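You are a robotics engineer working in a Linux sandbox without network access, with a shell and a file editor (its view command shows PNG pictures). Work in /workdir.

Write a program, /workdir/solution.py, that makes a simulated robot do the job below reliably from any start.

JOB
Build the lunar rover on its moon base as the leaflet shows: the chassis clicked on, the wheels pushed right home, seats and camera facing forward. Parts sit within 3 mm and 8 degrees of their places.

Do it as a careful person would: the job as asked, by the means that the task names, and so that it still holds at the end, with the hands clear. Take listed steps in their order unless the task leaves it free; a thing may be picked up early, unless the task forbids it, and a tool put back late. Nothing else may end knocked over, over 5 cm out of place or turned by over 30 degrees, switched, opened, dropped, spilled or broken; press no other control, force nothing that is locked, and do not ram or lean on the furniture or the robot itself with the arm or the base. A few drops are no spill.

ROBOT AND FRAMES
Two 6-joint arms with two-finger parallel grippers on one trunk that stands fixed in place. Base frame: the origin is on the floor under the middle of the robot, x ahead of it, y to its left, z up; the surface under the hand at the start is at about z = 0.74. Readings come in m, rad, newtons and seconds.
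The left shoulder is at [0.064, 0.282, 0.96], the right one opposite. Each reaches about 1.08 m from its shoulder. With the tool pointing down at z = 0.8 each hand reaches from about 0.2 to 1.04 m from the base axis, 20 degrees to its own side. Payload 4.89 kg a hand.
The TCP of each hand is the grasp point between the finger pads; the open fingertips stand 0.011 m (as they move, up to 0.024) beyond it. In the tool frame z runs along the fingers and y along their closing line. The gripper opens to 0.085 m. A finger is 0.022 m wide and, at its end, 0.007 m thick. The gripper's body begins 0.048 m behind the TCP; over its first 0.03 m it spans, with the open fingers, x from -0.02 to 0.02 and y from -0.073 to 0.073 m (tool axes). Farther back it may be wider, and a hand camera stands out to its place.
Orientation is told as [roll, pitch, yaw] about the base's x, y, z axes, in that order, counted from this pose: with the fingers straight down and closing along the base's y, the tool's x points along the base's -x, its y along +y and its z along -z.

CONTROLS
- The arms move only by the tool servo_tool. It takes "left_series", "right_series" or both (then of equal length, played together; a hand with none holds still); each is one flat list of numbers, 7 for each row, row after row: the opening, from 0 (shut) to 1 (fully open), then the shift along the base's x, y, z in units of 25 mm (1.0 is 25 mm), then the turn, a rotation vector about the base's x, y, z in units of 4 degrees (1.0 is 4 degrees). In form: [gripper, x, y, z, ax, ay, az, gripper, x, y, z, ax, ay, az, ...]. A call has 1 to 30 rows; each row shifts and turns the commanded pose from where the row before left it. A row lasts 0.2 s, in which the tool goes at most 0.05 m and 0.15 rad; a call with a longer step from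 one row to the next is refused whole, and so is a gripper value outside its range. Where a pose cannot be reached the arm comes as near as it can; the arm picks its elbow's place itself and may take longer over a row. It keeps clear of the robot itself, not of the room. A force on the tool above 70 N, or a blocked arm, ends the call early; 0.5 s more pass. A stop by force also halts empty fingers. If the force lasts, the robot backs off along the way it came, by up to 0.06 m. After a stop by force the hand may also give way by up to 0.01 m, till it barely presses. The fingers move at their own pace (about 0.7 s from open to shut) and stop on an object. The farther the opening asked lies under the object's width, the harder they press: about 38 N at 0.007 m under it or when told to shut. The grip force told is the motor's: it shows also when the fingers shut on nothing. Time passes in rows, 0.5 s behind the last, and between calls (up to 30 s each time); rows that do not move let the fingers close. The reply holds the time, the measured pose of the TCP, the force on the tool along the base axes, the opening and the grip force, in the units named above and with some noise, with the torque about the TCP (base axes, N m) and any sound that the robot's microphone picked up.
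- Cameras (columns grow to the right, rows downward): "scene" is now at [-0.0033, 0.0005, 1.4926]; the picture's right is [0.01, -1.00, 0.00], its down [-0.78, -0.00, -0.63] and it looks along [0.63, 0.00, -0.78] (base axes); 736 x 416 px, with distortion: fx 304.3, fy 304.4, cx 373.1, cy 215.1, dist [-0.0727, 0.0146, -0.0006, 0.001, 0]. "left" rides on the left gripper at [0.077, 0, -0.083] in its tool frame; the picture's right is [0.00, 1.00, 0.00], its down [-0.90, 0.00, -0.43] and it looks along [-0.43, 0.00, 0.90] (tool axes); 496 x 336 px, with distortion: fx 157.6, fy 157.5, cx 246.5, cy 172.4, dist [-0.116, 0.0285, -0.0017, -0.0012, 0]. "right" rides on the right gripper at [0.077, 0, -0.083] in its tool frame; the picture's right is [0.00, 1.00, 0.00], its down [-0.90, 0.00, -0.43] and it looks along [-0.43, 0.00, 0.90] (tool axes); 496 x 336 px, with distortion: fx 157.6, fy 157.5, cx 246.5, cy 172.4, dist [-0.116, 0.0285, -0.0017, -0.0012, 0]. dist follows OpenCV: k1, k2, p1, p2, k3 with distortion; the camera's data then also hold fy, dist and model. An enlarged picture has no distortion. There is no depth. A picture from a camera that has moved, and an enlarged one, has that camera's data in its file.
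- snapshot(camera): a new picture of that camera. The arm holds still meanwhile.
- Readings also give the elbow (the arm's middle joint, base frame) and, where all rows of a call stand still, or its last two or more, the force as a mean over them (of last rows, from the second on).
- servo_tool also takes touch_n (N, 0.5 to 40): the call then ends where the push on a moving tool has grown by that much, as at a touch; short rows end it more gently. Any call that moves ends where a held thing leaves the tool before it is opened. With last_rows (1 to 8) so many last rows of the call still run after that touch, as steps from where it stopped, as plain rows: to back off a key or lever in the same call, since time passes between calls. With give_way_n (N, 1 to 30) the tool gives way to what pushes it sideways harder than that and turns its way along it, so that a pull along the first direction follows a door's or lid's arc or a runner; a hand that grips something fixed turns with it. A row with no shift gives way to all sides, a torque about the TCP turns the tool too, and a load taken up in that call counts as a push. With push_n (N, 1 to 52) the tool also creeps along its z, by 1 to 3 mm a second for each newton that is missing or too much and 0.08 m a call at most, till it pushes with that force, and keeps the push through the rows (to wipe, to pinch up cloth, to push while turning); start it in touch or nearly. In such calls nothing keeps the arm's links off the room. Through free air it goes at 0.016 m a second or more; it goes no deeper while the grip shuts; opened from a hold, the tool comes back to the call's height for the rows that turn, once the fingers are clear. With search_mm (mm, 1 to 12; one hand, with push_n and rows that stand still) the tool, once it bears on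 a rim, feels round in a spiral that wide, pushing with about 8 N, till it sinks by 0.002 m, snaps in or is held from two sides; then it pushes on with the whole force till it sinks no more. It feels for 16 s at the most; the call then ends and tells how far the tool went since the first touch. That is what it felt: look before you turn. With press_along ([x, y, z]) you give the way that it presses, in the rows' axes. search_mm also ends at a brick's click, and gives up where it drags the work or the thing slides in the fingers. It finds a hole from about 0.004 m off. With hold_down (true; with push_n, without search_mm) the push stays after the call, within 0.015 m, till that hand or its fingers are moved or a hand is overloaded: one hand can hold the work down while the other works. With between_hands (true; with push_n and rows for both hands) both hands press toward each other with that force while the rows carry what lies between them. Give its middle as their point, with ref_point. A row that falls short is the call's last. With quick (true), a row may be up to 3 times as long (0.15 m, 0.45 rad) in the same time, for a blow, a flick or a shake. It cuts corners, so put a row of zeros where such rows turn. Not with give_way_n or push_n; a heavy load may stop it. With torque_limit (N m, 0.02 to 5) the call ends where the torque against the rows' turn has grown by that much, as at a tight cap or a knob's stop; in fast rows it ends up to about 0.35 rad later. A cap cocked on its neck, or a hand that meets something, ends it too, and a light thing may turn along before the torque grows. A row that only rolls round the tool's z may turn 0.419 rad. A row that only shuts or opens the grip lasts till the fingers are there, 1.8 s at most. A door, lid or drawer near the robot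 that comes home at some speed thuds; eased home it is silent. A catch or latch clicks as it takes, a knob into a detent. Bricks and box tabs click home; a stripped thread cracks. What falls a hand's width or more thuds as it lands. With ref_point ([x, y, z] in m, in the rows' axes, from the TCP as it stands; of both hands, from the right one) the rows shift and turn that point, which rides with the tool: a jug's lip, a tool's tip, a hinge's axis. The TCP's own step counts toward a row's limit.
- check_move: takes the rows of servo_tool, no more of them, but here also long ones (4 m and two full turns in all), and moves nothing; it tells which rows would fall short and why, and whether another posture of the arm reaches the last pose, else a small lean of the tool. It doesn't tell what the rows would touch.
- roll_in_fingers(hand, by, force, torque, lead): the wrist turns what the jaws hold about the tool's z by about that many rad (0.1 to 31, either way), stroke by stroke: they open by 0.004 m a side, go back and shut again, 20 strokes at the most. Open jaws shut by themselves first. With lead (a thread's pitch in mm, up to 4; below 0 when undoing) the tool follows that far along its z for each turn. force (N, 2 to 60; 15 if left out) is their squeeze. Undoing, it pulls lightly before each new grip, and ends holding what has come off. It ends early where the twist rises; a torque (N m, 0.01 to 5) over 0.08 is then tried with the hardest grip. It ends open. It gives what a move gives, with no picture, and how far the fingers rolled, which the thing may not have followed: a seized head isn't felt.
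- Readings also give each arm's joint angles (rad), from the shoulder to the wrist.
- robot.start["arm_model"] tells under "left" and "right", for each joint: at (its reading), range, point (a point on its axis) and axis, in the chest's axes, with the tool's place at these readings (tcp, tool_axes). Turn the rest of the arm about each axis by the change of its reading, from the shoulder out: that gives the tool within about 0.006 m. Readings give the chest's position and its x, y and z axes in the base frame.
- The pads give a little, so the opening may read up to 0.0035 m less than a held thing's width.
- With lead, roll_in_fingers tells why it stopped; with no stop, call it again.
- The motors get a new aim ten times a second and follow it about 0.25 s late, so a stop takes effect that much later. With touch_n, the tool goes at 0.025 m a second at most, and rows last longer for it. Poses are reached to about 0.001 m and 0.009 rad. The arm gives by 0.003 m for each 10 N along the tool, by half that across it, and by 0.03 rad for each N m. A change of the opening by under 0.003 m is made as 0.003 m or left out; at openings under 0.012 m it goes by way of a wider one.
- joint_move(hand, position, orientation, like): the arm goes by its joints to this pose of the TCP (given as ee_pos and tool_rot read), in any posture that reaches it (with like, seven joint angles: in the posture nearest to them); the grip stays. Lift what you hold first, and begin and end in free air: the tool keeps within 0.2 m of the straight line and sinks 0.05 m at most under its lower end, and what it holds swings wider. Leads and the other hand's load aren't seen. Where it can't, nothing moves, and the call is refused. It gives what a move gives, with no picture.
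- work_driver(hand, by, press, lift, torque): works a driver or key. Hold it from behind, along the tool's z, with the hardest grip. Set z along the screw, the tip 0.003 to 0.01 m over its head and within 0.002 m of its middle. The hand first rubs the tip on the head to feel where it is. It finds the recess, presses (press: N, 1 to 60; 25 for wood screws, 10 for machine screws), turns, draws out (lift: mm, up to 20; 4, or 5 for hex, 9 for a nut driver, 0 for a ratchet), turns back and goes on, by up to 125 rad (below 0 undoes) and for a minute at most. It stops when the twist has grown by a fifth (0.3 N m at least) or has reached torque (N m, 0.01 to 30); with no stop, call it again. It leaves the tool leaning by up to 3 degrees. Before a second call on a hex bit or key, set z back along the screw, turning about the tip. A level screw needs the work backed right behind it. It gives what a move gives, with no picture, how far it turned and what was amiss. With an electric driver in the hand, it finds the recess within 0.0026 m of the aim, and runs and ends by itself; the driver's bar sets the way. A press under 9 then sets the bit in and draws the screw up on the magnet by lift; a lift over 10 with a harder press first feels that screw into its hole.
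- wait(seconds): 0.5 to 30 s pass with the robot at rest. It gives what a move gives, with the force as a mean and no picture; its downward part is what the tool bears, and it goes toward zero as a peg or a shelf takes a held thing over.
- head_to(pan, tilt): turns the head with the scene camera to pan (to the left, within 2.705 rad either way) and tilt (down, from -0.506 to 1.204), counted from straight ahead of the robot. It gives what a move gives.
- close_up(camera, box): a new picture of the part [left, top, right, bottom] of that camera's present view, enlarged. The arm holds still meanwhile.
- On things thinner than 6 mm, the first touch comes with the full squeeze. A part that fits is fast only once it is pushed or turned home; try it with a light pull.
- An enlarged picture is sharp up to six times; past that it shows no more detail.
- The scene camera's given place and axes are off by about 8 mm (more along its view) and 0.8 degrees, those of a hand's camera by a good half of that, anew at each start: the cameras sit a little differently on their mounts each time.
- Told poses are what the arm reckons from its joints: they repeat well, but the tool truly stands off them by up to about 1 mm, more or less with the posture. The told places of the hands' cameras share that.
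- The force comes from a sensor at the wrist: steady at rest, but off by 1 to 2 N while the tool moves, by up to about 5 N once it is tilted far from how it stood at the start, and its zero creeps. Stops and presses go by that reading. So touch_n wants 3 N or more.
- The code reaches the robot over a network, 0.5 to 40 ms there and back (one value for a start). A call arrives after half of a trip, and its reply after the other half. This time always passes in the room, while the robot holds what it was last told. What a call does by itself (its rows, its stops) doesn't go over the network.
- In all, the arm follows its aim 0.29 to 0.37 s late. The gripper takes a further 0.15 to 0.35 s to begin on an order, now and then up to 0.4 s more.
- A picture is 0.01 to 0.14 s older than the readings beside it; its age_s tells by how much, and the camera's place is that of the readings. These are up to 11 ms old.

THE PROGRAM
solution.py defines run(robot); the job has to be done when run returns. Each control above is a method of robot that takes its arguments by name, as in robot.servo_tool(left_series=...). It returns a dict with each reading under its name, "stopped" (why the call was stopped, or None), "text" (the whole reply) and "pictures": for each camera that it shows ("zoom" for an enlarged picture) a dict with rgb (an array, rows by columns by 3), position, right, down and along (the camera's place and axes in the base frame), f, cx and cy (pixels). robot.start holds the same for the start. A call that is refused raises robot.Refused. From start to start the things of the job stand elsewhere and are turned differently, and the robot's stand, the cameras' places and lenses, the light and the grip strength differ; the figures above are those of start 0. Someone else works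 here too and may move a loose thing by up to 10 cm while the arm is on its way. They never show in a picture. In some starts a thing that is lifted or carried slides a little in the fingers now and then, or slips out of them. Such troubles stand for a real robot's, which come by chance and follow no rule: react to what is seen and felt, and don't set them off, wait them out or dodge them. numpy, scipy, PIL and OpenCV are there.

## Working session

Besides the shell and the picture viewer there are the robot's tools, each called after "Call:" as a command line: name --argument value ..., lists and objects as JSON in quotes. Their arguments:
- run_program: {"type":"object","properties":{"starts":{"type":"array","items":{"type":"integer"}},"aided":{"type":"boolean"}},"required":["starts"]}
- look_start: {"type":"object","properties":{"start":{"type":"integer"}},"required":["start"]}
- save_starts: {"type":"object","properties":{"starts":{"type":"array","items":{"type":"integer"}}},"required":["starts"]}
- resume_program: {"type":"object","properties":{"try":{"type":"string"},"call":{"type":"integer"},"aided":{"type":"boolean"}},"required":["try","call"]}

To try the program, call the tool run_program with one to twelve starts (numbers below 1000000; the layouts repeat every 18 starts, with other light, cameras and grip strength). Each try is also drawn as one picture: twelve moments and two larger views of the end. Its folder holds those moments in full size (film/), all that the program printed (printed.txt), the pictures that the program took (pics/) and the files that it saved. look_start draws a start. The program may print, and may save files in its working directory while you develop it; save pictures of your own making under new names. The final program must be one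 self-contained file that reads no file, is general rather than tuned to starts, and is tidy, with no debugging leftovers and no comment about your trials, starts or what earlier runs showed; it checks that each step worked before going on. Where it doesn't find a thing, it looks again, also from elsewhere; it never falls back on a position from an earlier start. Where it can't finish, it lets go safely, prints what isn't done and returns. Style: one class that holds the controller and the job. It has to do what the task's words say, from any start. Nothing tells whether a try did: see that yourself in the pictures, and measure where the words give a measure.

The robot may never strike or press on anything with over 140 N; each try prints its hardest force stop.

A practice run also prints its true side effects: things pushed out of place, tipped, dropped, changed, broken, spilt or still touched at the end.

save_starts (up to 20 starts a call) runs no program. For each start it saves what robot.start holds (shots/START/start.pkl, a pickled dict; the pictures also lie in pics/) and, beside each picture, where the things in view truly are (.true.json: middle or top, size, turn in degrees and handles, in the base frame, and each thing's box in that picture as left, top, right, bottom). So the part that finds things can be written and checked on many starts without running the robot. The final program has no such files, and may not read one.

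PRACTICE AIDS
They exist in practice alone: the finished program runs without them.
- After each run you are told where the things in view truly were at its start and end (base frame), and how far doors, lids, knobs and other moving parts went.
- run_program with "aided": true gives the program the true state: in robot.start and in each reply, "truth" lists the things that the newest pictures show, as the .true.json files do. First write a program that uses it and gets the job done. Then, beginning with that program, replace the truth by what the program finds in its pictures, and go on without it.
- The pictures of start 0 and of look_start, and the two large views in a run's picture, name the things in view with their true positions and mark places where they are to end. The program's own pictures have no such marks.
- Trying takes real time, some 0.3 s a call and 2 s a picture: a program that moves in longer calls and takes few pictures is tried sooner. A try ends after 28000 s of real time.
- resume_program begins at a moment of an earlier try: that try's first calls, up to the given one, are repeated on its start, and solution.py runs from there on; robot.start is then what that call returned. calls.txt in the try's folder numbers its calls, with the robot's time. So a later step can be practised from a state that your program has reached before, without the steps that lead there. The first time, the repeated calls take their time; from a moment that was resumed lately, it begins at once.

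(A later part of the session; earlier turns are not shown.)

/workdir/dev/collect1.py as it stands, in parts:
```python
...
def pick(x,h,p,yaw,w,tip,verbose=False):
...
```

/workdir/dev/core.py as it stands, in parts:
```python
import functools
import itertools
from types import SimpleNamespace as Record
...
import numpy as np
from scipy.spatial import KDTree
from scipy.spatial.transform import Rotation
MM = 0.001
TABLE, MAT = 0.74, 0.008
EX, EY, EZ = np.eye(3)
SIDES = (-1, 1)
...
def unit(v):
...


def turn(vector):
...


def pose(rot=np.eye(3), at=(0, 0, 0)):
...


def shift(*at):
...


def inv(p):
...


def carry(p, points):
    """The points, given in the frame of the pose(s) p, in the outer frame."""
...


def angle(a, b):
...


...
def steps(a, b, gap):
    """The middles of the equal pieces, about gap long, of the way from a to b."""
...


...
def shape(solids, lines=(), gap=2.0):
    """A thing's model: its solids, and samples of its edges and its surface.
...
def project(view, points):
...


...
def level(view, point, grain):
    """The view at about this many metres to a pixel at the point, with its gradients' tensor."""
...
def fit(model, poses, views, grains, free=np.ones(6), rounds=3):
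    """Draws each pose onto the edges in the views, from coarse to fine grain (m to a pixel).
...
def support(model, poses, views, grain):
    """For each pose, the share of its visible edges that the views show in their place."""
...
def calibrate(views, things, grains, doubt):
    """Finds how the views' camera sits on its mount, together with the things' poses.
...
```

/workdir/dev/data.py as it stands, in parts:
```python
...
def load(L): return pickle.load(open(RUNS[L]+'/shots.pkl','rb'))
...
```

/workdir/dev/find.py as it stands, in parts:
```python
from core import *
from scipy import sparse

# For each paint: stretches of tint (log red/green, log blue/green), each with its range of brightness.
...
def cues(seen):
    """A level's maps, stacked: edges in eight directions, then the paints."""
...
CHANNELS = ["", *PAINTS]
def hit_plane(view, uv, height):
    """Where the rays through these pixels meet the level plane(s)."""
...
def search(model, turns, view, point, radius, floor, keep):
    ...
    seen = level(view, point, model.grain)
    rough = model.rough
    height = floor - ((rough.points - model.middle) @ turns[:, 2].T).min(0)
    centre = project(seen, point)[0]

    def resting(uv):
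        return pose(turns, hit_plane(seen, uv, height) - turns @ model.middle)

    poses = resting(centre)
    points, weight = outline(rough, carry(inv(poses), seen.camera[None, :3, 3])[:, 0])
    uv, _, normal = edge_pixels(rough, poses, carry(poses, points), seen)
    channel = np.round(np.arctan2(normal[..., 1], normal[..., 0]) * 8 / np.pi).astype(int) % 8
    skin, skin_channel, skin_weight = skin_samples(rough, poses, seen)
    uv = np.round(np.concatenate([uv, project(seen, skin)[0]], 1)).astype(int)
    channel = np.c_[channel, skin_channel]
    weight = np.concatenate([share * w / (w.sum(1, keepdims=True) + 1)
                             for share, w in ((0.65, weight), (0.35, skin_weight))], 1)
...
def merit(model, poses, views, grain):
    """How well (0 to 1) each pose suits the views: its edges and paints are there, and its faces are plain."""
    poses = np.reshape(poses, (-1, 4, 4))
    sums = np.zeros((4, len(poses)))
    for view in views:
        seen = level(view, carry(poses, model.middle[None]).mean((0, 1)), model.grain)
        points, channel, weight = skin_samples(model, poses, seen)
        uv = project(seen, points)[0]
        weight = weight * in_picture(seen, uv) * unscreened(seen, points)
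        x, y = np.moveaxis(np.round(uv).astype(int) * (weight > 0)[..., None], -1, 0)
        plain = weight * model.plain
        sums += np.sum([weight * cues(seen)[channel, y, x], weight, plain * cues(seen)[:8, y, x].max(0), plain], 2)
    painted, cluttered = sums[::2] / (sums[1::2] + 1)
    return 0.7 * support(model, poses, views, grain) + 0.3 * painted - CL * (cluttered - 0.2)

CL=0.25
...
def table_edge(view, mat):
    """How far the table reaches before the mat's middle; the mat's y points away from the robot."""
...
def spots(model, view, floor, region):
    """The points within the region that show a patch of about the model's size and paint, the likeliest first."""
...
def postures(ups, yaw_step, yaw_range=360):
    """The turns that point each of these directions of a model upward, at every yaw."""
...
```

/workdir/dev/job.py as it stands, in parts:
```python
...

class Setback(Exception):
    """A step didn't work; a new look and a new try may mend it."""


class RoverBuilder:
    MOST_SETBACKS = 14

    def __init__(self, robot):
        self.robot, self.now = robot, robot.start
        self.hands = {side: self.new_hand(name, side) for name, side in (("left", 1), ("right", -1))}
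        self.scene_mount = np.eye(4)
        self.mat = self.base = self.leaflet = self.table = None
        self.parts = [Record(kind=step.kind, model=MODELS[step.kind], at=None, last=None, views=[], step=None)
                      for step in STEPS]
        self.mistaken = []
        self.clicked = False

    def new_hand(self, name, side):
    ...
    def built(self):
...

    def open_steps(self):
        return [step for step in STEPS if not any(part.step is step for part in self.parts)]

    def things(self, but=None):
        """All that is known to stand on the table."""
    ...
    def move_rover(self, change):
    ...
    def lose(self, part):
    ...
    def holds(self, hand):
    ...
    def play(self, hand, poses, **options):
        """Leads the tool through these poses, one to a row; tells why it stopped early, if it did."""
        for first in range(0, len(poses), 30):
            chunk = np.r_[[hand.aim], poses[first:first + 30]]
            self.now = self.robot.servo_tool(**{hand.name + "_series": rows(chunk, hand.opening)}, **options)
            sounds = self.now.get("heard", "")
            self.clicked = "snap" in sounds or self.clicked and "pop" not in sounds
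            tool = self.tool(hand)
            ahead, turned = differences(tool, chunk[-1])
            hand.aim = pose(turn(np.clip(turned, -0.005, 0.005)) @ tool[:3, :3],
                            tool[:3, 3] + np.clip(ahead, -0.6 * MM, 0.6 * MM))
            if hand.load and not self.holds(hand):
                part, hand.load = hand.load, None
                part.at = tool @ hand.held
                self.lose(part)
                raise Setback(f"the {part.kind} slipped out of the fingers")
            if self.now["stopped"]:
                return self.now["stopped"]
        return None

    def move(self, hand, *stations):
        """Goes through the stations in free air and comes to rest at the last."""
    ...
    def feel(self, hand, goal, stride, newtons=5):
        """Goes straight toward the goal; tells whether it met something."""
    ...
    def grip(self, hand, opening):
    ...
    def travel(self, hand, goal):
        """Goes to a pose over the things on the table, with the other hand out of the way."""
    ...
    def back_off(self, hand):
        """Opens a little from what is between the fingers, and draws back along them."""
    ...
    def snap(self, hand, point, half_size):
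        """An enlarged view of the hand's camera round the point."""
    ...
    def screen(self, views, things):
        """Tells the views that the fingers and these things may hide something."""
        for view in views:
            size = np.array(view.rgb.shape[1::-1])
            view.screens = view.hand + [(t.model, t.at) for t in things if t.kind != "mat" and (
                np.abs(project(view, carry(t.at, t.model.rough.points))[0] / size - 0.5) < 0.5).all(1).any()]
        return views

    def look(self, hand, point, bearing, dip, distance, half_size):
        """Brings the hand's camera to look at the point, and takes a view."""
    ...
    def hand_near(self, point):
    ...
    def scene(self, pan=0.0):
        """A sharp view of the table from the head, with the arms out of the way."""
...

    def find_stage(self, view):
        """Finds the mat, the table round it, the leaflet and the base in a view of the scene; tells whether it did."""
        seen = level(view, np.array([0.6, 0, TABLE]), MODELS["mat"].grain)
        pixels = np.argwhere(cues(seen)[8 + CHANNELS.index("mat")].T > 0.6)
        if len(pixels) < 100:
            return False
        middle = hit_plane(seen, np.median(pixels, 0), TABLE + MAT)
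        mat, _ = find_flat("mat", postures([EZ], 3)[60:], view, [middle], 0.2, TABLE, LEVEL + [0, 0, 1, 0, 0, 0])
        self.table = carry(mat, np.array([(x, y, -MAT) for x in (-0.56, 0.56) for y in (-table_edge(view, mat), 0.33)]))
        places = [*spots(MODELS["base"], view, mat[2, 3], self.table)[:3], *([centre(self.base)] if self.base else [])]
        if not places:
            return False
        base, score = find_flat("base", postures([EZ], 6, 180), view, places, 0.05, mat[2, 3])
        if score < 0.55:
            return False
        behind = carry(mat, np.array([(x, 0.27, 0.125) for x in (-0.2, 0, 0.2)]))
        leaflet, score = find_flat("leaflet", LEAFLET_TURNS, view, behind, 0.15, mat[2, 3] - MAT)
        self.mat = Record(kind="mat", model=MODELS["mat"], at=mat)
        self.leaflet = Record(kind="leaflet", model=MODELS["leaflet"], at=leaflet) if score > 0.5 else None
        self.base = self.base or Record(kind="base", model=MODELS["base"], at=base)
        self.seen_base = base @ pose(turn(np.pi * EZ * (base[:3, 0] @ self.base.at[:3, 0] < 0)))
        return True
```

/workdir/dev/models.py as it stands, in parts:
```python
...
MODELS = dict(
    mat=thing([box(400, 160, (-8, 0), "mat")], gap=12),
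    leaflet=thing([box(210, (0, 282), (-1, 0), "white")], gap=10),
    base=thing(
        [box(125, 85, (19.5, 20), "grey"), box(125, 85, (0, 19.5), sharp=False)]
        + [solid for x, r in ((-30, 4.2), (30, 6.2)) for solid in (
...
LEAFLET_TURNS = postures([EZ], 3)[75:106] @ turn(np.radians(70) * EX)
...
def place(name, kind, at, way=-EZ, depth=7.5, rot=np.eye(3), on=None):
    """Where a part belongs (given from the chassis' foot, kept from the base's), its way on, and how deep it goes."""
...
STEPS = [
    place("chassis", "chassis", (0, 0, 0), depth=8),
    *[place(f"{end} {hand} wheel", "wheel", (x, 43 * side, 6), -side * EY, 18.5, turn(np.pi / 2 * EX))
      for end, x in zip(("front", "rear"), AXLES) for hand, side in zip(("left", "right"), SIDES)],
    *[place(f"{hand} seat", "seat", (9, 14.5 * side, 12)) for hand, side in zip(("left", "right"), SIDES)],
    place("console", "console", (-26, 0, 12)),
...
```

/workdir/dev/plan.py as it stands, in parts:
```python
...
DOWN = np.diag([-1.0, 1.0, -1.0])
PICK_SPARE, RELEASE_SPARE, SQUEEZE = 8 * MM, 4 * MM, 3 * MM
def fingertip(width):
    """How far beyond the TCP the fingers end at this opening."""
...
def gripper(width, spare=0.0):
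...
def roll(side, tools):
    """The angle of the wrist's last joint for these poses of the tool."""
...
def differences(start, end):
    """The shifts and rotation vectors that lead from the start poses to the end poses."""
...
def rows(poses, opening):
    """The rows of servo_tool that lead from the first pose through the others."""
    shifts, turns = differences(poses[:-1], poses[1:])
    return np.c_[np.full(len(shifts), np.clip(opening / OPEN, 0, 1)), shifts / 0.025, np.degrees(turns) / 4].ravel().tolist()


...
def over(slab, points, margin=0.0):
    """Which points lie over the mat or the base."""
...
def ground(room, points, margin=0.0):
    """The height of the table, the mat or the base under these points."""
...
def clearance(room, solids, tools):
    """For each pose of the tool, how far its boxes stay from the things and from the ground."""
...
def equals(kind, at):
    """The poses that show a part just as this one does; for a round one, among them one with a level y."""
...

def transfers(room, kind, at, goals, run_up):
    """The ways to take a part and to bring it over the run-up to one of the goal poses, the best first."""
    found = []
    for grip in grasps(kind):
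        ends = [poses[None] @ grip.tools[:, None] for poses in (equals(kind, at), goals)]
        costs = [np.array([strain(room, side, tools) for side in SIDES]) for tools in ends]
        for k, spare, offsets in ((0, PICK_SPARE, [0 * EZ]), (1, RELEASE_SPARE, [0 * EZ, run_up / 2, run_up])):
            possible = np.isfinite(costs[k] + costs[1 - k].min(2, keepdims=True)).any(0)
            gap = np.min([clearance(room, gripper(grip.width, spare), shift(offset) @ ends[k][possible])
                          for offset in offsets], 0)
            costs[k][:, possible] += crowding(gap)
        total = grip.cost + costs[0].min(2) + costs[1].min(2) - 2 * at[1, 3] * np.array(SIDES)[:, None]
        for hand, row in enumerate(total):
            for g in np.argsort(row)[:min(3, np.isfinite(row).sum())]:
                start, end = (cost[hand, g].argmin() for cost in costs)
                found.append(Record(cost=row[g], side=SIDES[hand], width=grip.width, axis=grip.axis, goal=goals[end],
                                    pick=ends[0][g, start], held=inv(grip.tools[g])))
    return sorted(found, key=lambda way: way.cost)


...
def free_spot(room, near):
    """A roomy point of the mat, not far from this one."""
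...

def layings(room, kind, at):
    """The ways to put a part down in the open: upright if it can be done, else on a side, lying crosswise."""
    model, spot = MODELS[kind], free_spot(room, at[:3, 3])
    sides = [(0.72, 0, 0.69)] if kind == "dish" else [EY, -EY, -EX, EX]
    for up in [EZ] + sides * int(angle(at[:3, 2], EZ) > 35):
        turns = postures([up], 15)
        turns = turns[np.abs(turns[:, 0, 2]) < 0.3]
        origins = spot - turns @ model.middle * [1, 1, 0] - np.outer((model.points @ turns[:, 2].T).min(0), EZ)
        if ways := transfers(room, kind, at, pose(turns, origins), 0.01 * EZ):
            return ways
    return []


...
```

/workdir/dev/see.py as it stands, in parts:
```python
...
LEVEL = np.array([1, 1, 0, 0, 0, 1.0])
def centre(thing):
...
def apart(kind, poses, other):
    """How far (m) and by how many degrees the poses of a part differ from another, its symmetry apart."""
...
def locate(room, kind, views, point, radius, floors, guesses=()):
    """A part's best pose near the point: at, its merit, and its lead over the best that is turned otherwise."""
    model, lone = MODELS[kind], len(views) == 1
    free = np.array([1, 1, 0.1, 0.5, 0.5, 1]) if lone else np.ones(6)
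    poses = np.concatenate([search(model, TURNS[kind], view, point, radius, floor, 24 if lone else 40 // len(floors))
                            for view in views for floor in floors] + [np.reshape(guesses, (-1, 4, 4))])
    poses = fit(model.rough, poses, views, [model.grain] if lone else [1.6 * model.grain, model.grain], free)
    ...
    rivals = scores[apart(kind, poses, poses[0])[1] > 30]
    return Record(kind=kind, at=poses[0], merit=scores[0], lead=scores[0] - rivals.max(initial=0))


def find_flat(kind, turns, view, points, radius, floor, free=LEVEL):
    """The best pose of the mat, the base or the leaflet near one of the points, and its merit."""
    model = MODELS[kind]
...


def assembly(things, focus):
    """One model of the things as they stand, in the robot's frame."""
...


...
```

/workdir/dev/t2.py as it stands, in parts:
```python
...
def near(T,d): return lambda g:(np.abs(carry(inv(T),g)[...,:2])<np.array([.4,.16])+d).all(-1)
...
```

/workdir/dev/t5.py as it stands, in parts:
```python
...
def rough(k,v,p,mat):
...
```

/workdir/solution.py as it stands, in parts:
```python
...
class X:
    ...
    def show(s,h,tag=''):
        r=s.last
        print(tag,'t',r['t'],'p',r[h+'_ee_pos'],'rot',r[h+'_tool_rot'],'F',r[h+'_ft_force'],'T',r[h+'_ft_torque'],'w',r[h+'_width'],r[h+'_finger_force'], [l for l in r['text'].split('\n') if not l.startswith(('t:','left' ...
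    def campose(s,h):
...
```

```bash
cd /workdir/dev && python - <<'EOF'
s=open('job.py').read()
a=s.index('    def find_stage')
s=s[:a]+'''    def find_stage(self, view):
        """Finds the mat, the table round it, the leaflet and the base in a view of the scene; tells whether it did."""
        seen = level(view, np.array([0.6, 0, TABLE]), MODELS["mat"].grain)
        pixels = np.argwhere(cues(seen)[8 + CHANNELS.index("mat")].T > 0.6)
        if len(pixels) < 100:
            return False
        middle = hit_plane(seen, np.median(pixels, 0), TABLE + MAT)
        mat, _ = find_flat("mat", postures([EZ], 3)[60:], view, [middle], 0.2, TABLE)
        self.table = carry(mat, np.array([(x, y, -MAT) for x in (-0.56, 0.56) for y in (-table_edge(view, mat), 0.33)]))
        places = [*spots(MODELS["base"], view, TABLE + MAT, self.table)[:3], centre(self.base) if self.base else middle]
        base, score = find_flat("base", postures([EZ], 6, 180), view, places, 0.05, TABLE + MAT)
        if score < 0.45:
            return False
        behind = carry(mat, np.array([(x, 0.27, 0.125) for x in (-0.2, 0, 0.2)]))
        leaflet, score = find_flat("leaflet", LEAFLET_TURNS, view, behind, 0.15, TABLE)
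        self.mat = Record(kind="mat", model=MODELS["mat"], at=mat)
        self.leaflet = Record(kind="leaflet", model=MODELS["leaflet"], at=leaflet) if score > 0.5 else None
        self.base = self.base or Record(kind="base", model=MODELS["base"], at=base)
        base = base @ pose(turn(np.pi * EZ * (base[:3, 0] @ self.base.at[:3, 0] < 0)))
        way, turned = apart("base", base, self.base.at)
        if way > 4 * MM or turned > 2:
            self.move_rover(base @ inv(self.base.at))
        return True

    def calibrate_hand(self, hand):
        """Finds how the hand's camera sits on its mount, and with it the base's exact place and way round."""
        model, point = self.base.model, centre(self.base)
        views = [self.look(hand, point, bearing * hand.side, dip, distance, 0.175)
                 for bearing, dip, distance in ((-70, 72, 0.3), (0, 55, 0.27), (70, 72, 0.3), (0, 85, 0.23))]
        at, _ = find_flat("base", postures([EZ], 4, 180), views[-1], [point], 0.04, TABLE + MAT)
        posts = self.snap(hand, carry(at, model.middle[None])[0], 0.045)
        mount, (at,) = calibrate(self.screen(views, []), [(model, at, LEVEL)], [3 * MM, 1.5 * MM, 0], HAND_DOUBT)
        if support(model, at, views, 0)[0] < 0.5:
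            raise Setback(f"the {hand.name} camera doesn't show the base clearly")
        posts.camera = posts.told @ mount
        ways_round = at @ pose(postures([EZ], 180))
        hand.mount, self.base.at = mount, ways_round[support(model, ways_round, [posts], 0).argmax()]

    def calibrate_scene(self, view):
        """Makes the head's camera agree with the hands' about the base."""
        model, at = self.base.model, self.base.at
        seen, _ = find_flat("base", at[None, :3, :3], view, [centre(self.base)], 0.05, TABLE + MAT, np.ones(6))
        view.camera = at @ inv(seen) @ view.camera
        self.scene_mount, _ = calibrate([view], [(model, at, np.zeros(6))], [MM, 0], SCENE_DOUBT)

    def survey(self):
        """Looks the table over from the head: forgets the loose parts that have left their places, and finds them."""
        for pan in (0.0, 0.3, -0.3):
            view = self.scene(pan)
            if self.find_stage(view):
                break
        else:
            raise Setback("the base isn't in sight")
        if not self.calibrated:
            for hand in self.hands.values():
                self.calibrate_hand(hand)
            self.calibrate_scene(view)
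            self.calibrated = self.find_stage(view)
        for part in self.loose():
            self.screen([view], self.things(but=part))
            at = fit(part.model, part.at, [view], [part.model.grain, 0.6 * MM], LEVEL)[0]
            if apart(part.kind, at, part.at)[0] > 5 * MM or merit(part.model, at, [view], 0.5 * MM)[0] < 0.45:
                self.lose(part)
        self.spot(view)

    def spot(self, view):
        """Looks in a view for the parts whose places aren't known, taking the clearest ones first."""
        room, tried, found = self.room(), [], []
        kinds = list(dict.fromkeys(step.kind for step in STEPS))

        def within(pairs, kind, point, distance):
            return any(k in (kind, None) and np.linalg.norm((p - point)[:2]) < distance for k, p in pairs)

        for wanted, bar, extra in ((["chassis"], 0.6, 1), (["wheel", "dish"], 0.7, 1), (kinds, 0.76, 1),
                                   (kinds, 0.66, 3), (kinds, 0.58, 6), (kinds, 0.4, None)):
            self.screen([view], self.things())
            for part in [part for part in self.parts if part.at is None and part.kind in wanted]:
                points = spots(part.model, view, TABLE + MAT, self.table)
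                if extra is None and part.last is not None:
                    points = np.r_[points[:12], part.last + NEARBY]
                for point in points[:extra and extra + len(self.missing(part.kind))]:
                    floor = ground(room, point)
                    point = hit_plane(view, project(view, point)[0], floor + part.model.middle[2])
                    if shows(view, point) and not within(tried, part.kind, point, 0.5 * part.model.size):
                        tried.append((part.kind, point))
                        found.append(locate(room, part.kind, [view], point, max(part.model.size, 0.02), [floor]))
            for sighting in sorted(found, key=lambda sighting: -sighting.merit):
                point, missing = centre(sighting), self.missing(sighting.kind)
                taken = self.mistaken + [(None, centre(part)) for part in self.loose()]
                if sighting.merit > bar and missing and not within(taken, sighting.kind, point, 0.022):
                    missing[0].at = sighting.at

    def examine(self, part):
        """Finds a loose part's exact pose from two or more sides; tells whether it is where it was thought to be."""
        point, room, views = centre(part), self.room(but=part), []
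        hand, on_base = self.hand_near(point), over(self.base, point)
        floors = ground(room, point) + MM * np.array([0, 16, 32, 48, 64] if on_base else [-2])
        for bearing, dip in ((-45, 57), (45, 57), (0, 40), (110, 55), (-110, 55)):
            views.append(self.look(hand, point, bearing * hand.side, dip, 0.22, max(0.06, 2.2 * part.model.size)))
            if len(views) > 1:
                self.screen(views, self.things(but=part))
                found = locate(room, part.kind, views, point, 0.03 if on_base else 0.02, floors, [part.at])
                if found.merit < 0.3 or found.lead > 0.07:
                    break
        for view in views:
            view.levels.clear()
        if found.merit < 0.45:
            self.mistaken.append((part.kind, point))
            self.lose(part)
            return False
        part.at, part.views = found.at, views
        return True

    def searches(self, kind):
        """Looks for a part in ever more thorough ways, pausing after each."""
        yield
        for _ in range(3):
            self.survey()
            yield
        for part in self.loose():
            if not part.views:
                self.examine(part)
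        self.survey()
        yield
        last = [part.last for part in self.missing(kind) if part.last is not None]
        tiles = carry(self.mat.at, np.array([(x, y, 0) for x in (0, -0.35, 0.35) for y in (-0.1, 0.1)]))
        for point, bearing in [*itertools.product([*last, centre(self.base)], (-80, 80)), *zip(tiles, [0] * 6)]:
            self.spot(self.look(self.hand_near(point), np.r_[point[:2], TABLE], bearing, 70, 0.3, 0.14))
            yield

    def find(self, step):
        """The loose part, examined, that is to go on in this step."""
        for _ in self.searches(step.kind):
            home = (self.base.at @ step.home)[:3, 3]
            for part in sorted(self.loose(), key=lambda part: np.linalg.norm(centre(part) - home)):
                if part.kind == step.kind and (part.views or self.examine(part)):
                    return part
        raise Impasse(f"the {step.kind} can't be found")

    def sight_rover(self, views, point):
        """Corrects the rover's place by these views."""
        model = assembly(self.built() or [self.base], point)
        change = fit(model, np.eye(4), views, [2 * MM, MM, 0.4 * MM], LEVEL)[0]
        if support(model, change, views, 0.5 * MM)[0] < 0.35:
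            raise Setback("the rover isn't where it was")
        self.move_rover(change)

    def sight_load(self, hand):
        """Finds in one view how the part sits in the fingers now, and where the rover stands from it."""
        model, tool = hand.load.model, self.tool(hand)
        point = carry(tool @ hand.held, model.middle[None])[0] - 0.012 * EZ
        view = self.snap(hand, point, max(0.05, 2.4 * model.size))
        held = in_fingers(model, hand.held, self.screen([view], [])[0], tool)
        if held is None:
            raise Setback(f"the {hand.load.kind} sits wrongly in the fingers")
        hand.held = held
        view.screens.append((model, tool @ held))
        self.sight_rover([view], point)

    def in_place(self, part, views):
        """Whether the views show a part of the rover at its home."""
        self.screen(views, self.things(but=part))
        at = fit(part.model, part.at, views, [MM, 0.5 * MM], LEVEL if len(views) == 1 else np.ones(6))[0]
        way, turned = apart(part.kind, at, part.at)
        return way < 1.8 * MM and turned < 5 and support(part.model, at, views, 0.5 * MM)[0] > 0.4

    def review(self):
        """Looks the rover over, and counts as loose again what isn't in its place."""
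        point = carry(self.base.at, 0.06 * EZ[None])[0]
        hand = self.hand_near(point)
        views = [self.look(hand, point, bearing, dip, 0.25, 0.12) for bearing, dip in ((-70, 55), (0, 85), (70, 55))]
        self.sight_rover(self.screen(views, []), point)
        for step in STEPS[:0:-1]:
            for part in self.built():
                if part.step is step and not any(p.step.on == step.name for p in self.built()):
                    part.step = step if self.in_place(part, views) else None

    # ------------------------------------------------------------ handling

    def take(self, part, way):
        """Grips a part gently, as planned, and lifts it."""
        hand, model = self.hands[way.side], part.model
        self.grip(hand, way.width + PICK_SPARE)
        self.travel(hand, way.pick @ shift(0, 0, -0.05))
        views = self.screen([*part.views, self.snap(hand, centre(part), max(0.05, 2.4 * model.size))], self.things(part))
        at = fit(model, part.at, views, [MM, 0.5 * MM])[0]
        part.views = []
        if apart(part.kind, at, part.at)[0] > 3 * MM or support(model, at, views[-1:], 0.5 * MM)[0] < 0.35:
            raise Setback(f"the {part.kind} isn't where it was")
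        pick, part.at = at @ inv(part.at) @ way.pick, at
        if self.feel(hand, pick @ shift(0, 0, -0.045), 4 * MM) or self.feel(hand, pick, 3 * MM):
            raise Setback(f"the fingers met something on the way to the {part.kind}")
        self.move(hand, pick)
        self.grip(hand, way.width - SQUEEZE)
        if not self.holds(hand) or self.now[hand.name + "_width"] > way.width + 2 * MM:
            raise Setback(f"the fingers didn't close on the {part.kind}")
        hand.load, hand.held = part, shift((inv(self.tool(hand)) @ pick)[:3, 3] * [1, 0, 1]) @ way.held
        self.mistaken.clear()
        for step in STEPS:
            distance, turned = apart(part.kind, part.at, self.base.at @ step.home)
            if step.kind == part.kind and distance < step.depth + 4 * MM and turned < 20:
                self.draw_off(hand, step)
        if self.feel(hand, shift(0, 0, 0.015) @ hand.aim, 5 * MM, 10):
            self.back_off(hand)
            raise Setback(f"the {part.kind} is caught")

    def draw_off(self, hand, step):
        """Draws the held part back till it is clear of its peg or axle."""
        way = self.base.at[:3, :3] @ step.way
        out = (self.base.at @ step.home - self.tool(hand) @ hand.held)[:3, 3] @ way
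        if out < step.depth + 4 * MM:
            self.feel(hand, shift(way * (out - step.depth - 5 * MM)) @ hand.aim, 3 * MM, 10)

    def put_down(self, hand, goal=None):
        """Lowers the held part onto the mat, to the goal pose or else just as it is held, and lets go."""
        if goal is None:
            at = self.tool(hand) @ hand.held
            goal = resting(hand.load.model, at[None, :3, :3], free_spot(self.room(), at[:3, 3]))[0]
        tool = goal @ inv(hand.held)
        self.travel(hand, shift(0, 0, 0.025) @ tool)
        self.feel(hand, shift(0, 0, -0.01) @ tool, 2 * MM, 4)
        self.back_off(hand)

    def push_on(self, hand, step, home):
        """Brings the held part to its peg or axle and pushes it home (a pose in the base's frame)."""
        def way():
            return self.base.at[:3, :3] @ step.way

        def aim(short):
            return shift(-short * way()) @ self.base.at @ home @ inv(hand.held)

        def short():
            return (aim(0) - self.tool(hand))[:3, 3] @ way()

        self.travel(hand, shift(0, 0, 0.03) @ aim(step.depth + 4 * MM))
        self.sight_load(hand)
        self.move(hand, shift(0, 0, 0.025) @ aim(step.depth + 4 * MM))
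        for _ in range(3):
            if self.feel(hand, aim(step.depth + 4 * MM), 4 * MM):
                raise Setback(f"the {step.name} met something on its way to the rover")
            self.sight_load(hand)
            self.move(hand, aim(step.depth + 3 * MM))
            touched = self.feel(hand, aim(-5 * MM), 1.5 * MM, 4.5)
            if touched and short() > 2.5 * MM:
                self.play(hand, [hand.aim] * 3, push_n=8, search_mm=3, press_along=way().tolist())
            if touched and abs(short()) < 2.5 * MM:
                return
            self.draw_off(hand, step)
        raise Setback(f"the {step.name} doesn't go home")

    def click(self, hand):
        """Presses the chassis down with shut fingers till it clicks onto the base."""
        top, spots_x = (0.052, (-0.008, 0.03)) if len(self.built()) <= 5 else (0.082, (-0.026,))
        self.grip(hand, 0.0)
        for x, newtons in itertools.product(spots_x, (30, 45)):
            tools = self.base.at @ pose(postures([EZ], 180) @ DOWN, (x, 0, top + fingertip(0)))
            tool = tools[np.abs(roll(hand.side, tools)).argmin()]
            self.travel(hand, shift(0, 0, 0.02) @ tool)
            if self.feel(hand, shift(0, 0, -0.035) @ tool, 3 * MM):
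                self.play(hand, [hand.aim] * 8, push_n=newtons)
            self.move(hand, shift(0, 0, 0.045) @ tool)
            if self.clicked:
                return
        raise Setback("the chassis doesn't click")

    # ------------------------------------------------------------ the job

    def build(self, step):
        """Puts a step's part on the rover, or first lays it down so that it can be taken in a way that fits there."""
        part, home = self.find(step), self.base.at @ step.home
        distance, turned = apart(part.kind, part.at, home)
        if distance < 1.5 * MM and turned < 4:
            part.at, part.views, part.step = home, [], step
            return
        for other in self.loose():
            gap = np.linalg.norm(centre(other) - centre(part)) - 1.6 * (other.model.size + part.model.size)
            if not other.views and gap < 0.03 and not self.examine(other):
                self.survey()
                return
        room = self.room(but=part)
        run_up = self.base.at[:3, :3] @ step.way * -(step.depth + 5 * MM)
        ways = transfers(room, part.kind, part.at, equals(part.kind, home), run_up)
        if not ways or ways[0].cost > 6 and not part.laid:
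            if part.laid < 5 and (detours := layings(room, part.kind, part.at)):
                self.take(part, detours[0])
                self.put_down(self.hands[detours[0].side], detours[0].goal)
                part.laid += 1
                return
        if not ways:
            raise Impasse(f"the {part.kind} can't be gripped where it lies")
        hand = self.hands[ways[0].side]
        goal = inv(self.base.at) @ ways[0].goal
        self.take(part, ways[0])
        self.push_on(hand, step, goal)
        self.back_off(hand)
        part.at, part.step = self.base.at @ step.home, step
        try:
            views = self.screen([self.snap(hand, centre(part), max(0.06, 2.4 * part.model.size))], [])
            self.sight_rover(views, centre(part))
            if not self.in_place(part, views):
                raise Setback(f"the {step.name} isn't in its place")
        except Setback:
            part.step = None
            raise

    def let_go(self):
        """Puts down what is held, and draws the hands back from what they are near."""
        for hand in self.hands.values():
            if hand.load:
                self.feel(hand, shift(0, 0, 0.02) @ hand.aim, 5 * MM, 10)
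                self.put_down(hand)
            elif self.base and clearance(self.room(), gripper(hand.opening), hand.aim[None])[0] < 0.012:
                self.back_off(hand)

    def work(self):
        """Goes through the leaflet's steps, and after a setback looks everything over before it goes on."""
        self.let_go()
        self.survey()
        if self.built():
            self.review()
        while True:
            if self.built() and not self.clicked:
                self.click(self.hand_near(centre(self.base)))
            if steps := self.open_steps():
                self.build(steps[0])
            else:
                self.review()
                if not self.open_steps():
                    return

    def run(self):
        for _ in range(self.MOST_SETBACKS):
            try:
                self.work()
                break
            except (Setback, self.robot.Refused) as trouble:
                print("Setback:", trouble)
            except Impasse as trouble:
                print("Giving up:", trouble)
                break
        for wind_up in (self.let_go, self.let_go, *(functools.partial(self.park, hand) for hand in self.hands.values())):
            with contextlib.suppress(Setback, self.robot.Refused):
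                wind_up()
        undone = [step.name for step in self.open_steps()] + ["the chassis' click"] * (not self.clicked)
        print("Not done: " + ", ".join(undone) if undone else "The rover is built.")


def run(robot):
    RoverBuilder(robot).run()
'''
s=s.replace('''class RoverBuilder:
''','''class Impasse(Exception):
    """The job can't be finished."""


class RoverBuilder:
''')
s=s.replace('''class Setback(''','''PARKED = {side: pose(DOWN, (0.4, 0.52 * side, 1.15)) for side in SIDES}
HAND_DOUBT = np.array([0.003, 0.003, 0.006, 0.008, 0.008, 0.008])
SCENE_DOUBT = np.array([0.005, 0.005, 0.012, 0.01, 0.01, 0.01])
NEARBY = 0.035 * np.array([(x, y, 0) for x in range(-3, 4) for y in range(-3, 4) if x * x + y * y < 12])


class Setback(''')
s=s.replace("views=[], step=None)\n","views=[], step=None,\n                             laid=0) ").replace("laid=0)                       for","laid=0) for")
s=s.replace("self.clicked = False\n","self.calibrated = self.clicked = False\n")
s=s.replace('''    def open_steps(self):''','''    def loose(self):
        return [part for part in self.parts if part.at is not None and not part.step]

    def missing(self, kind):
        return [part for part in self.parts if part.at is None and part.kind == kind]

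    def open_steps(self):''')
s=s.replace('sounds = self.now.get("heard", "")','sounds = self.now["text"].partition("heard:")[2]')
open('job.py','w').write(s)

s=open('see.py').read()
s=s.replace("return Record(kind=kind, at=poses[0],","return Record(kind=kind, model=model, at=poses[0],")
s=s.replace('''def assembly(''','''def in_fingers(model, held, view, tool):
    """A held part's pose in the tool's frame, from how it sat before and a view; None if the view doesn't show it."""
    back = inv(tool)
    views = [Record(**vars(view) | dict(camera=back @ view.camera, screens=[(m, back @ at) for m, at in view.screens]))]
    pads, grains = shift(0, 0, 0.015), [MM, 0.4 * MM]
    slides = [pads @ pose(turn(tilt * EY), (x * MM, 0, z * MM)) @ inv(pads) @ held
              for x in (0, -5, 5) for z in (0, -5, 5, 10) for tilt in (0, -0.2, 0.2)]
    poses = fit(model, slides, views, grains, np.array([1, 0.02, 1, 0.02, 1, 0.02]))
    scores = support(model, poses, views, 0.4 * MM)
    if scores.max() < 0.35:
        return None
    nudged = fit(model, held, views, grains, np.array([1, 0.3, 1, 0, 0, 0]))[0]
    sight = unit(carry(held, model.middle[None])[0] - views[0].camera[:3, 3])
    nudge = (nudged - held)[:3, 3]
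    nudge -= (nudge @ sight) * sight
    if np.linalg.norm(nudge) < 1.3 * MM and support(model, nudged, views, 0.4 * MM)[0] > scores.max() - 0.06:
        return shift(nudge) @ held
    return poses[scores.argmax()]


def shows(view, point):
    return (np.abs(project(view, point)[0] / view.rgb.shape[1::-1] - 0.5) < 0.48).all(-1)


def assembly(''')
open('see.py','w').write(s)
s=open('job.py').read()
s=s.replace('''            size = np.array(view.rgb.shape[1::-1])
            view.screens = view.hand + [(t.model, t.at) for t in things if t.kind != "mat" and (
                np.abs(project(view, carry(t.at, t.model.rough.points))[0] / size - 0.5) < 0.5).all(1).any()]
''','''            view.screens = view.hand + [(t.model, t.at) for t in things
                                        if t.kind != "mat" and shows(view, carry(t.at, t.model.rough.points)).any()]
''')
open('job.py','w').write(s)
s=open('plan.py').read()
s=s.replace('''        origins = spot - turns @ model.middle * [1, 1, 0] - np.outer((model.points @ turns[:, 2].T).min(0), EZ)
        if ways := transfers(room, kind, at, pose(turns, origins), 0.01 * EZ):''','''        if ways := transfers(room, kind, at, resting(model, turns, spot), 0.01 * EZ):''')
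s=s.replace('''def layings(''','''def resting(model, turns, spot):
    """The poses, turned in these ways, in which a thing stands on a point."""
    return pose(turns, spot - turns @ model.middle * [1, 1, 0] - np.outer((model.points @ turns[:, 2].T).min(0), EZ))


def layings(''')
open('plan.py','w').write(s)
s=open('core.py').read()
s=s.replace('import functools\n','import contextlib\nimport functools\n')
open('core.py','w').write(s)
s=open('find.py').read()
s=s.replace("- CL * (cluttered","- 0.25 * (cluttered").replace("\nCL=0.25\n","\n")
s=s.replace("def resting(uv)","def standing(uv)").replace("resting(centre","standing(centre")
open('find.py','w').write(s)
EOF
cat > build.py <<'EOF'
import sys,re
out=[]
for n in('core','find','models','plan','see','job'):
    s=open(f'/workdir/dev/{n}.py').read()
    s=re.sub(r'^from (core|find|models|plan|see) import \*\n','',s,flags=re.M).replace('from scipy import sparse\n','')
    out.append(s.strip('\n'))
s='\n\n\n'.join(out).replace('from scipy.spatial import KDTree','from scipy import sparse\nfrom scipy.spatial import KDTree')+'\n'
s=re.sub(r'\n{4,}','\n\n\n',s)
for extra in sys.argv[1:]: s+='\n\n'+re.sub(r'^from job import \*\n','',open(f'/workdir/dev/{extra}.py').read(),flags=re.M)
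open('/workdir/solution.py','w').write(s); compile(s,'s','exec'); print(len(s.split('\n')),'lines')
EOF
cat > debug.py <<'EOF'
from job import *
import pickle, time, traceback, resource
np.set_printoptions(precision=2, suppress=True, linewidth=200)
_LOG = open('log.txt', 'w'); _T0 = time.time(); _VIEWS = []; _ME = []
def log(*a): print(f'{time.time()-_T0:4.0f} #{_CALLS[0]:3d}', *a, file=_LOG, flush=True)
_CALLS = [0]; _TRUTH = [None]
class _Robot:
    def __init__(s, r): s.r = r; s.start = r.start; s.Refused = r.Refused
    def __getattr__(s, n):
        def f(**k):
            out = getattr(s.r, n)(**k); _CALLS[0] += 1
            if out.get('truth'): _TRUTH[0] = out['truth']
            extra = [l for l in out['text'].split('\n') if n == 'servo_tool' and l and not l.startswith(('t:', 'left_', 'right_', 'chest', 'head', 'left joints', 'right joints', 'truth'))]
            if extra and not (len(extra) == 1 and 'changed by as much' in extra[0]): log('   >', str(extra)[:330])
            return out
        return f
def _wrap(owner, name, after):
    fn = getattr(owner, name) if owner else globals()[name]
    def w(*a, **k):
        t = time.time(); r = fn(*a, **k); after(r, time.time() - t, *a, **k); return r
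    setattr(owner, name, w) if owner else globals().__setitem__(name, w)
_KIND = dict(block='battery')
_MID = dict(seat=[0,0,19.5],console=[4,0,15],camera=[-6.5,0,19],chest=[0,0,10],battery=[0,0,15],roof=[0,0,7],mast=[0,0,36],dish=[0,0,15.5],wheel=[0,0,0],chassis=[0,0,12],base=[0,0,24])
def _err(kind, at):
    c = carry(at, np.array([_MID[kind]]) * MM)[0]
    ts = [t for t in _TRUTH[0] or [] if _KIND.get(t['name'].split()[-1], t['name'].split()[-1]) == kind]
    return f"err {np.round(min([(c - t['centre']) * 1e3 for t in ts], key=np.linalg.norm), 1)}" if ts else ''
def _name(model): return next((k for k in MODELS if MODELS[k] is model), 'rover')
B = RoverBuilder
_wrap(None, 'locate', lambda r, dt, room, kind, views, *a: len(views) > 1 and log(f' locate {kind} n{len(views)} m{r.merit:.2f} lead{r.lead:.2f} T{angle(r.at[:3,2],EZ):.0f}', centre(r) * 1e3, _err(kind, r.at), f'{dt:.1f}s'))
_wrap(None, 'find_flat', lambda r, dt, kind, *a: log(f' flat {kind} {r[1]:.2f}', r[0][:3, 3] * 1e3))
_wrap(None, 'transfers', lambda r, dt, room, kind, *a: log(f' plan {kind}', f"side{r[0].side} ax{r[0].axis} c{r[0].cost:.1f} tilt {angle(r[0].pick[:3,2],-EZ):.0f}/{angle((r[0].goal@inv(r[0].held))[:3,2],-EZ):.0f}" if r else 'NONE', f'{dt:.1f}s'))
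_SUP = []
_wrap(None, 'support', lambda r, dt, m, p, *a: _SUP.append((float(r.max()), np.reshape(p, (-1, 4, 4))[r.argmax()])) or _SUP.__delitem__(slice(0, -4)))
def _inh(r, dt, model, held, view, tool):
    if r is None: return log(' in_fingers NONE', _SUP[-1][0])
    c = lambda P: carry(P, model.middle[None])[0] * 1e3
    log(f' held d{np.round(c(r)-c(held),1)} r{np.round(np.degrees(differences(held,r)[1]),1)} sup {_SUP[-1][0]:.2f}/{_SUP[-2][0]:.2f} free d{np.round(c(_SUP[-2][1])-c(held),1)} r{np.round(np.degrees(differences(held,_SUP[-2][1])[1]),1)}', _err(_name(model), tool @ r))
_wrap(None, 'in_fingers', _inh)
_wrap(B, 'sight_rover', lambda r, dt, s, v, p: log(f' rover d{np.round((carry(_SUP[-1][1],p[None])[0]-p)*1e3,1)[:2]} yaw{np.degrees(_SUP[-1][1][1,0]):.2f} sup {_SUP[-1][0]:.2f}', _err('base', s.base.at)))
_wrap(B, 'in_place', lambda r, dt, s, part, v: log(f" in_place {part.kind} {r} d{np.round(carry(inv(s.base.at),(_SUP[-1][1]@shift(0,0,0))[None,:3,3])[0]*1e3-carry(inv(s.base.at),part.at[None,:3,3])[0]*1e3,1)} r{apart(part.kind,_SUP[-1][1],part.at)[1]:.1f} sup {_SUP[-1][0]:.2f}"))
_wrap(B, 'calibrate_hand', lambda r, dt, s, h: log('calib', h.name, h.mount[:3, 3] * 1e3, _err('base', s.base.at)))
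_wrap(B, 'spot', lambda r, dt, s, v: log('spot', f'{dt:.0f}s', ' '.join(f"{p.kind}{'' if p.at is None else np.round(centre(p)[:2]*1e3).astype(int)}" for p in s.parts if not p.step), 'mem', resource.getrusage(0).ru_maxrss // 1000))
_wrap(B, 'take', lambda r, dt, s, part, way: log(f" took {part.kind} w{s.now[s.hands[way.side].name+'_width']*1e3:.1f} f{s.now[s.hands[way.side].name+'_finger_force']}"))
def _play(r, dt, s, hand, poses, **o):
    if o and (r or 'push_n' in o):
        rel = (inv(s.base.at) @ s.tool(hand) @ (hand.held if hand.load else shift(0, 0, fingertip(hand.opening))))[:3, 3] * 1e3 - [0, 0, 40]
        log('  contact', {k: v for k, v in o.items() if k != 'press_along'}, np.round(rel, 1), 'F', np.round(s.base.at[:3, :3].T @ s.now[hand.name + '_ft_force'], 1))
_wrap(B, 'play', _play)
_b = B.build
def _build(s, step): log('STEP', step.name); return _b(s, step)
B.build = _build
_w = B.work
def _work(s):
    try: return _w(s)
    except Exception as e: log('SETBACK', repr(e), 'sup', _SUP and _SUP[-1][0], [f.name for f in traceback.extract_tb(e.__traceback__) if not f.name.startswith(('_', 'w'))]); raise
B.work = _work
_wrap(B, 'snap', lambda v, dt, s, hand, *a: _VIEWS.append(dict(call=_CALLS[0], rgb=v.rgb, f=v.f, centre=v.centre, told=v.told, camera=v.camera, tool=s.tool(hand), opening=hand.opening, side=hand.side,
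      held=hand.held if hand.load else None, load=hand.load and hand.load.kind, truth=_TRUTH[0], things=[(t.kind, t.at, bool(getattr(t, 'step', 0))) for t in s.things()])))
def run(robot):
    me = RoverBuilder(_Robot(robot))
    try: me.run()
    finally:
        log('END', [s.name for s in me.open_steps()], 't', me.now['t']); pickle.dump(_VIEWS, open('views.pkl', 'wb'))
EOF
python build.py debug && python - <<'EOF'
import sys,time; sys.path.insert(0,'/workdir')
t=time.time(); import solution; print(time.time()-t)
EOF
rm -f log.txt
```

```text
1620 lines
0.717139482498169
```

```bash
cd /workdir; ls; ls dev; wc -l dev/{core,find,models,plan,see,job,debug}.py
```

```text
dev
pics
runs
shots
solution.py
start0
ba.py
build.py
calib0.py
col.py
col2.py
collect1.py
core.py
data.py
debug.py
find.py
geo.py
geo2.py
job.py
models.py
mont.py
plan.py
see.py
t1.py
t10.py
t2.py
t3.py
t4.py
t5.py
t6.py
t7.py
t8.py
t9.py
viz.py
xlib.py
  408 dev/core.py
  157 dev/find.py
  109 dev/models.py
  240 dev/plan.py
  107 dev/see.py
  533 dev/job.py
   64 dev/debug.py
 1618 total
```

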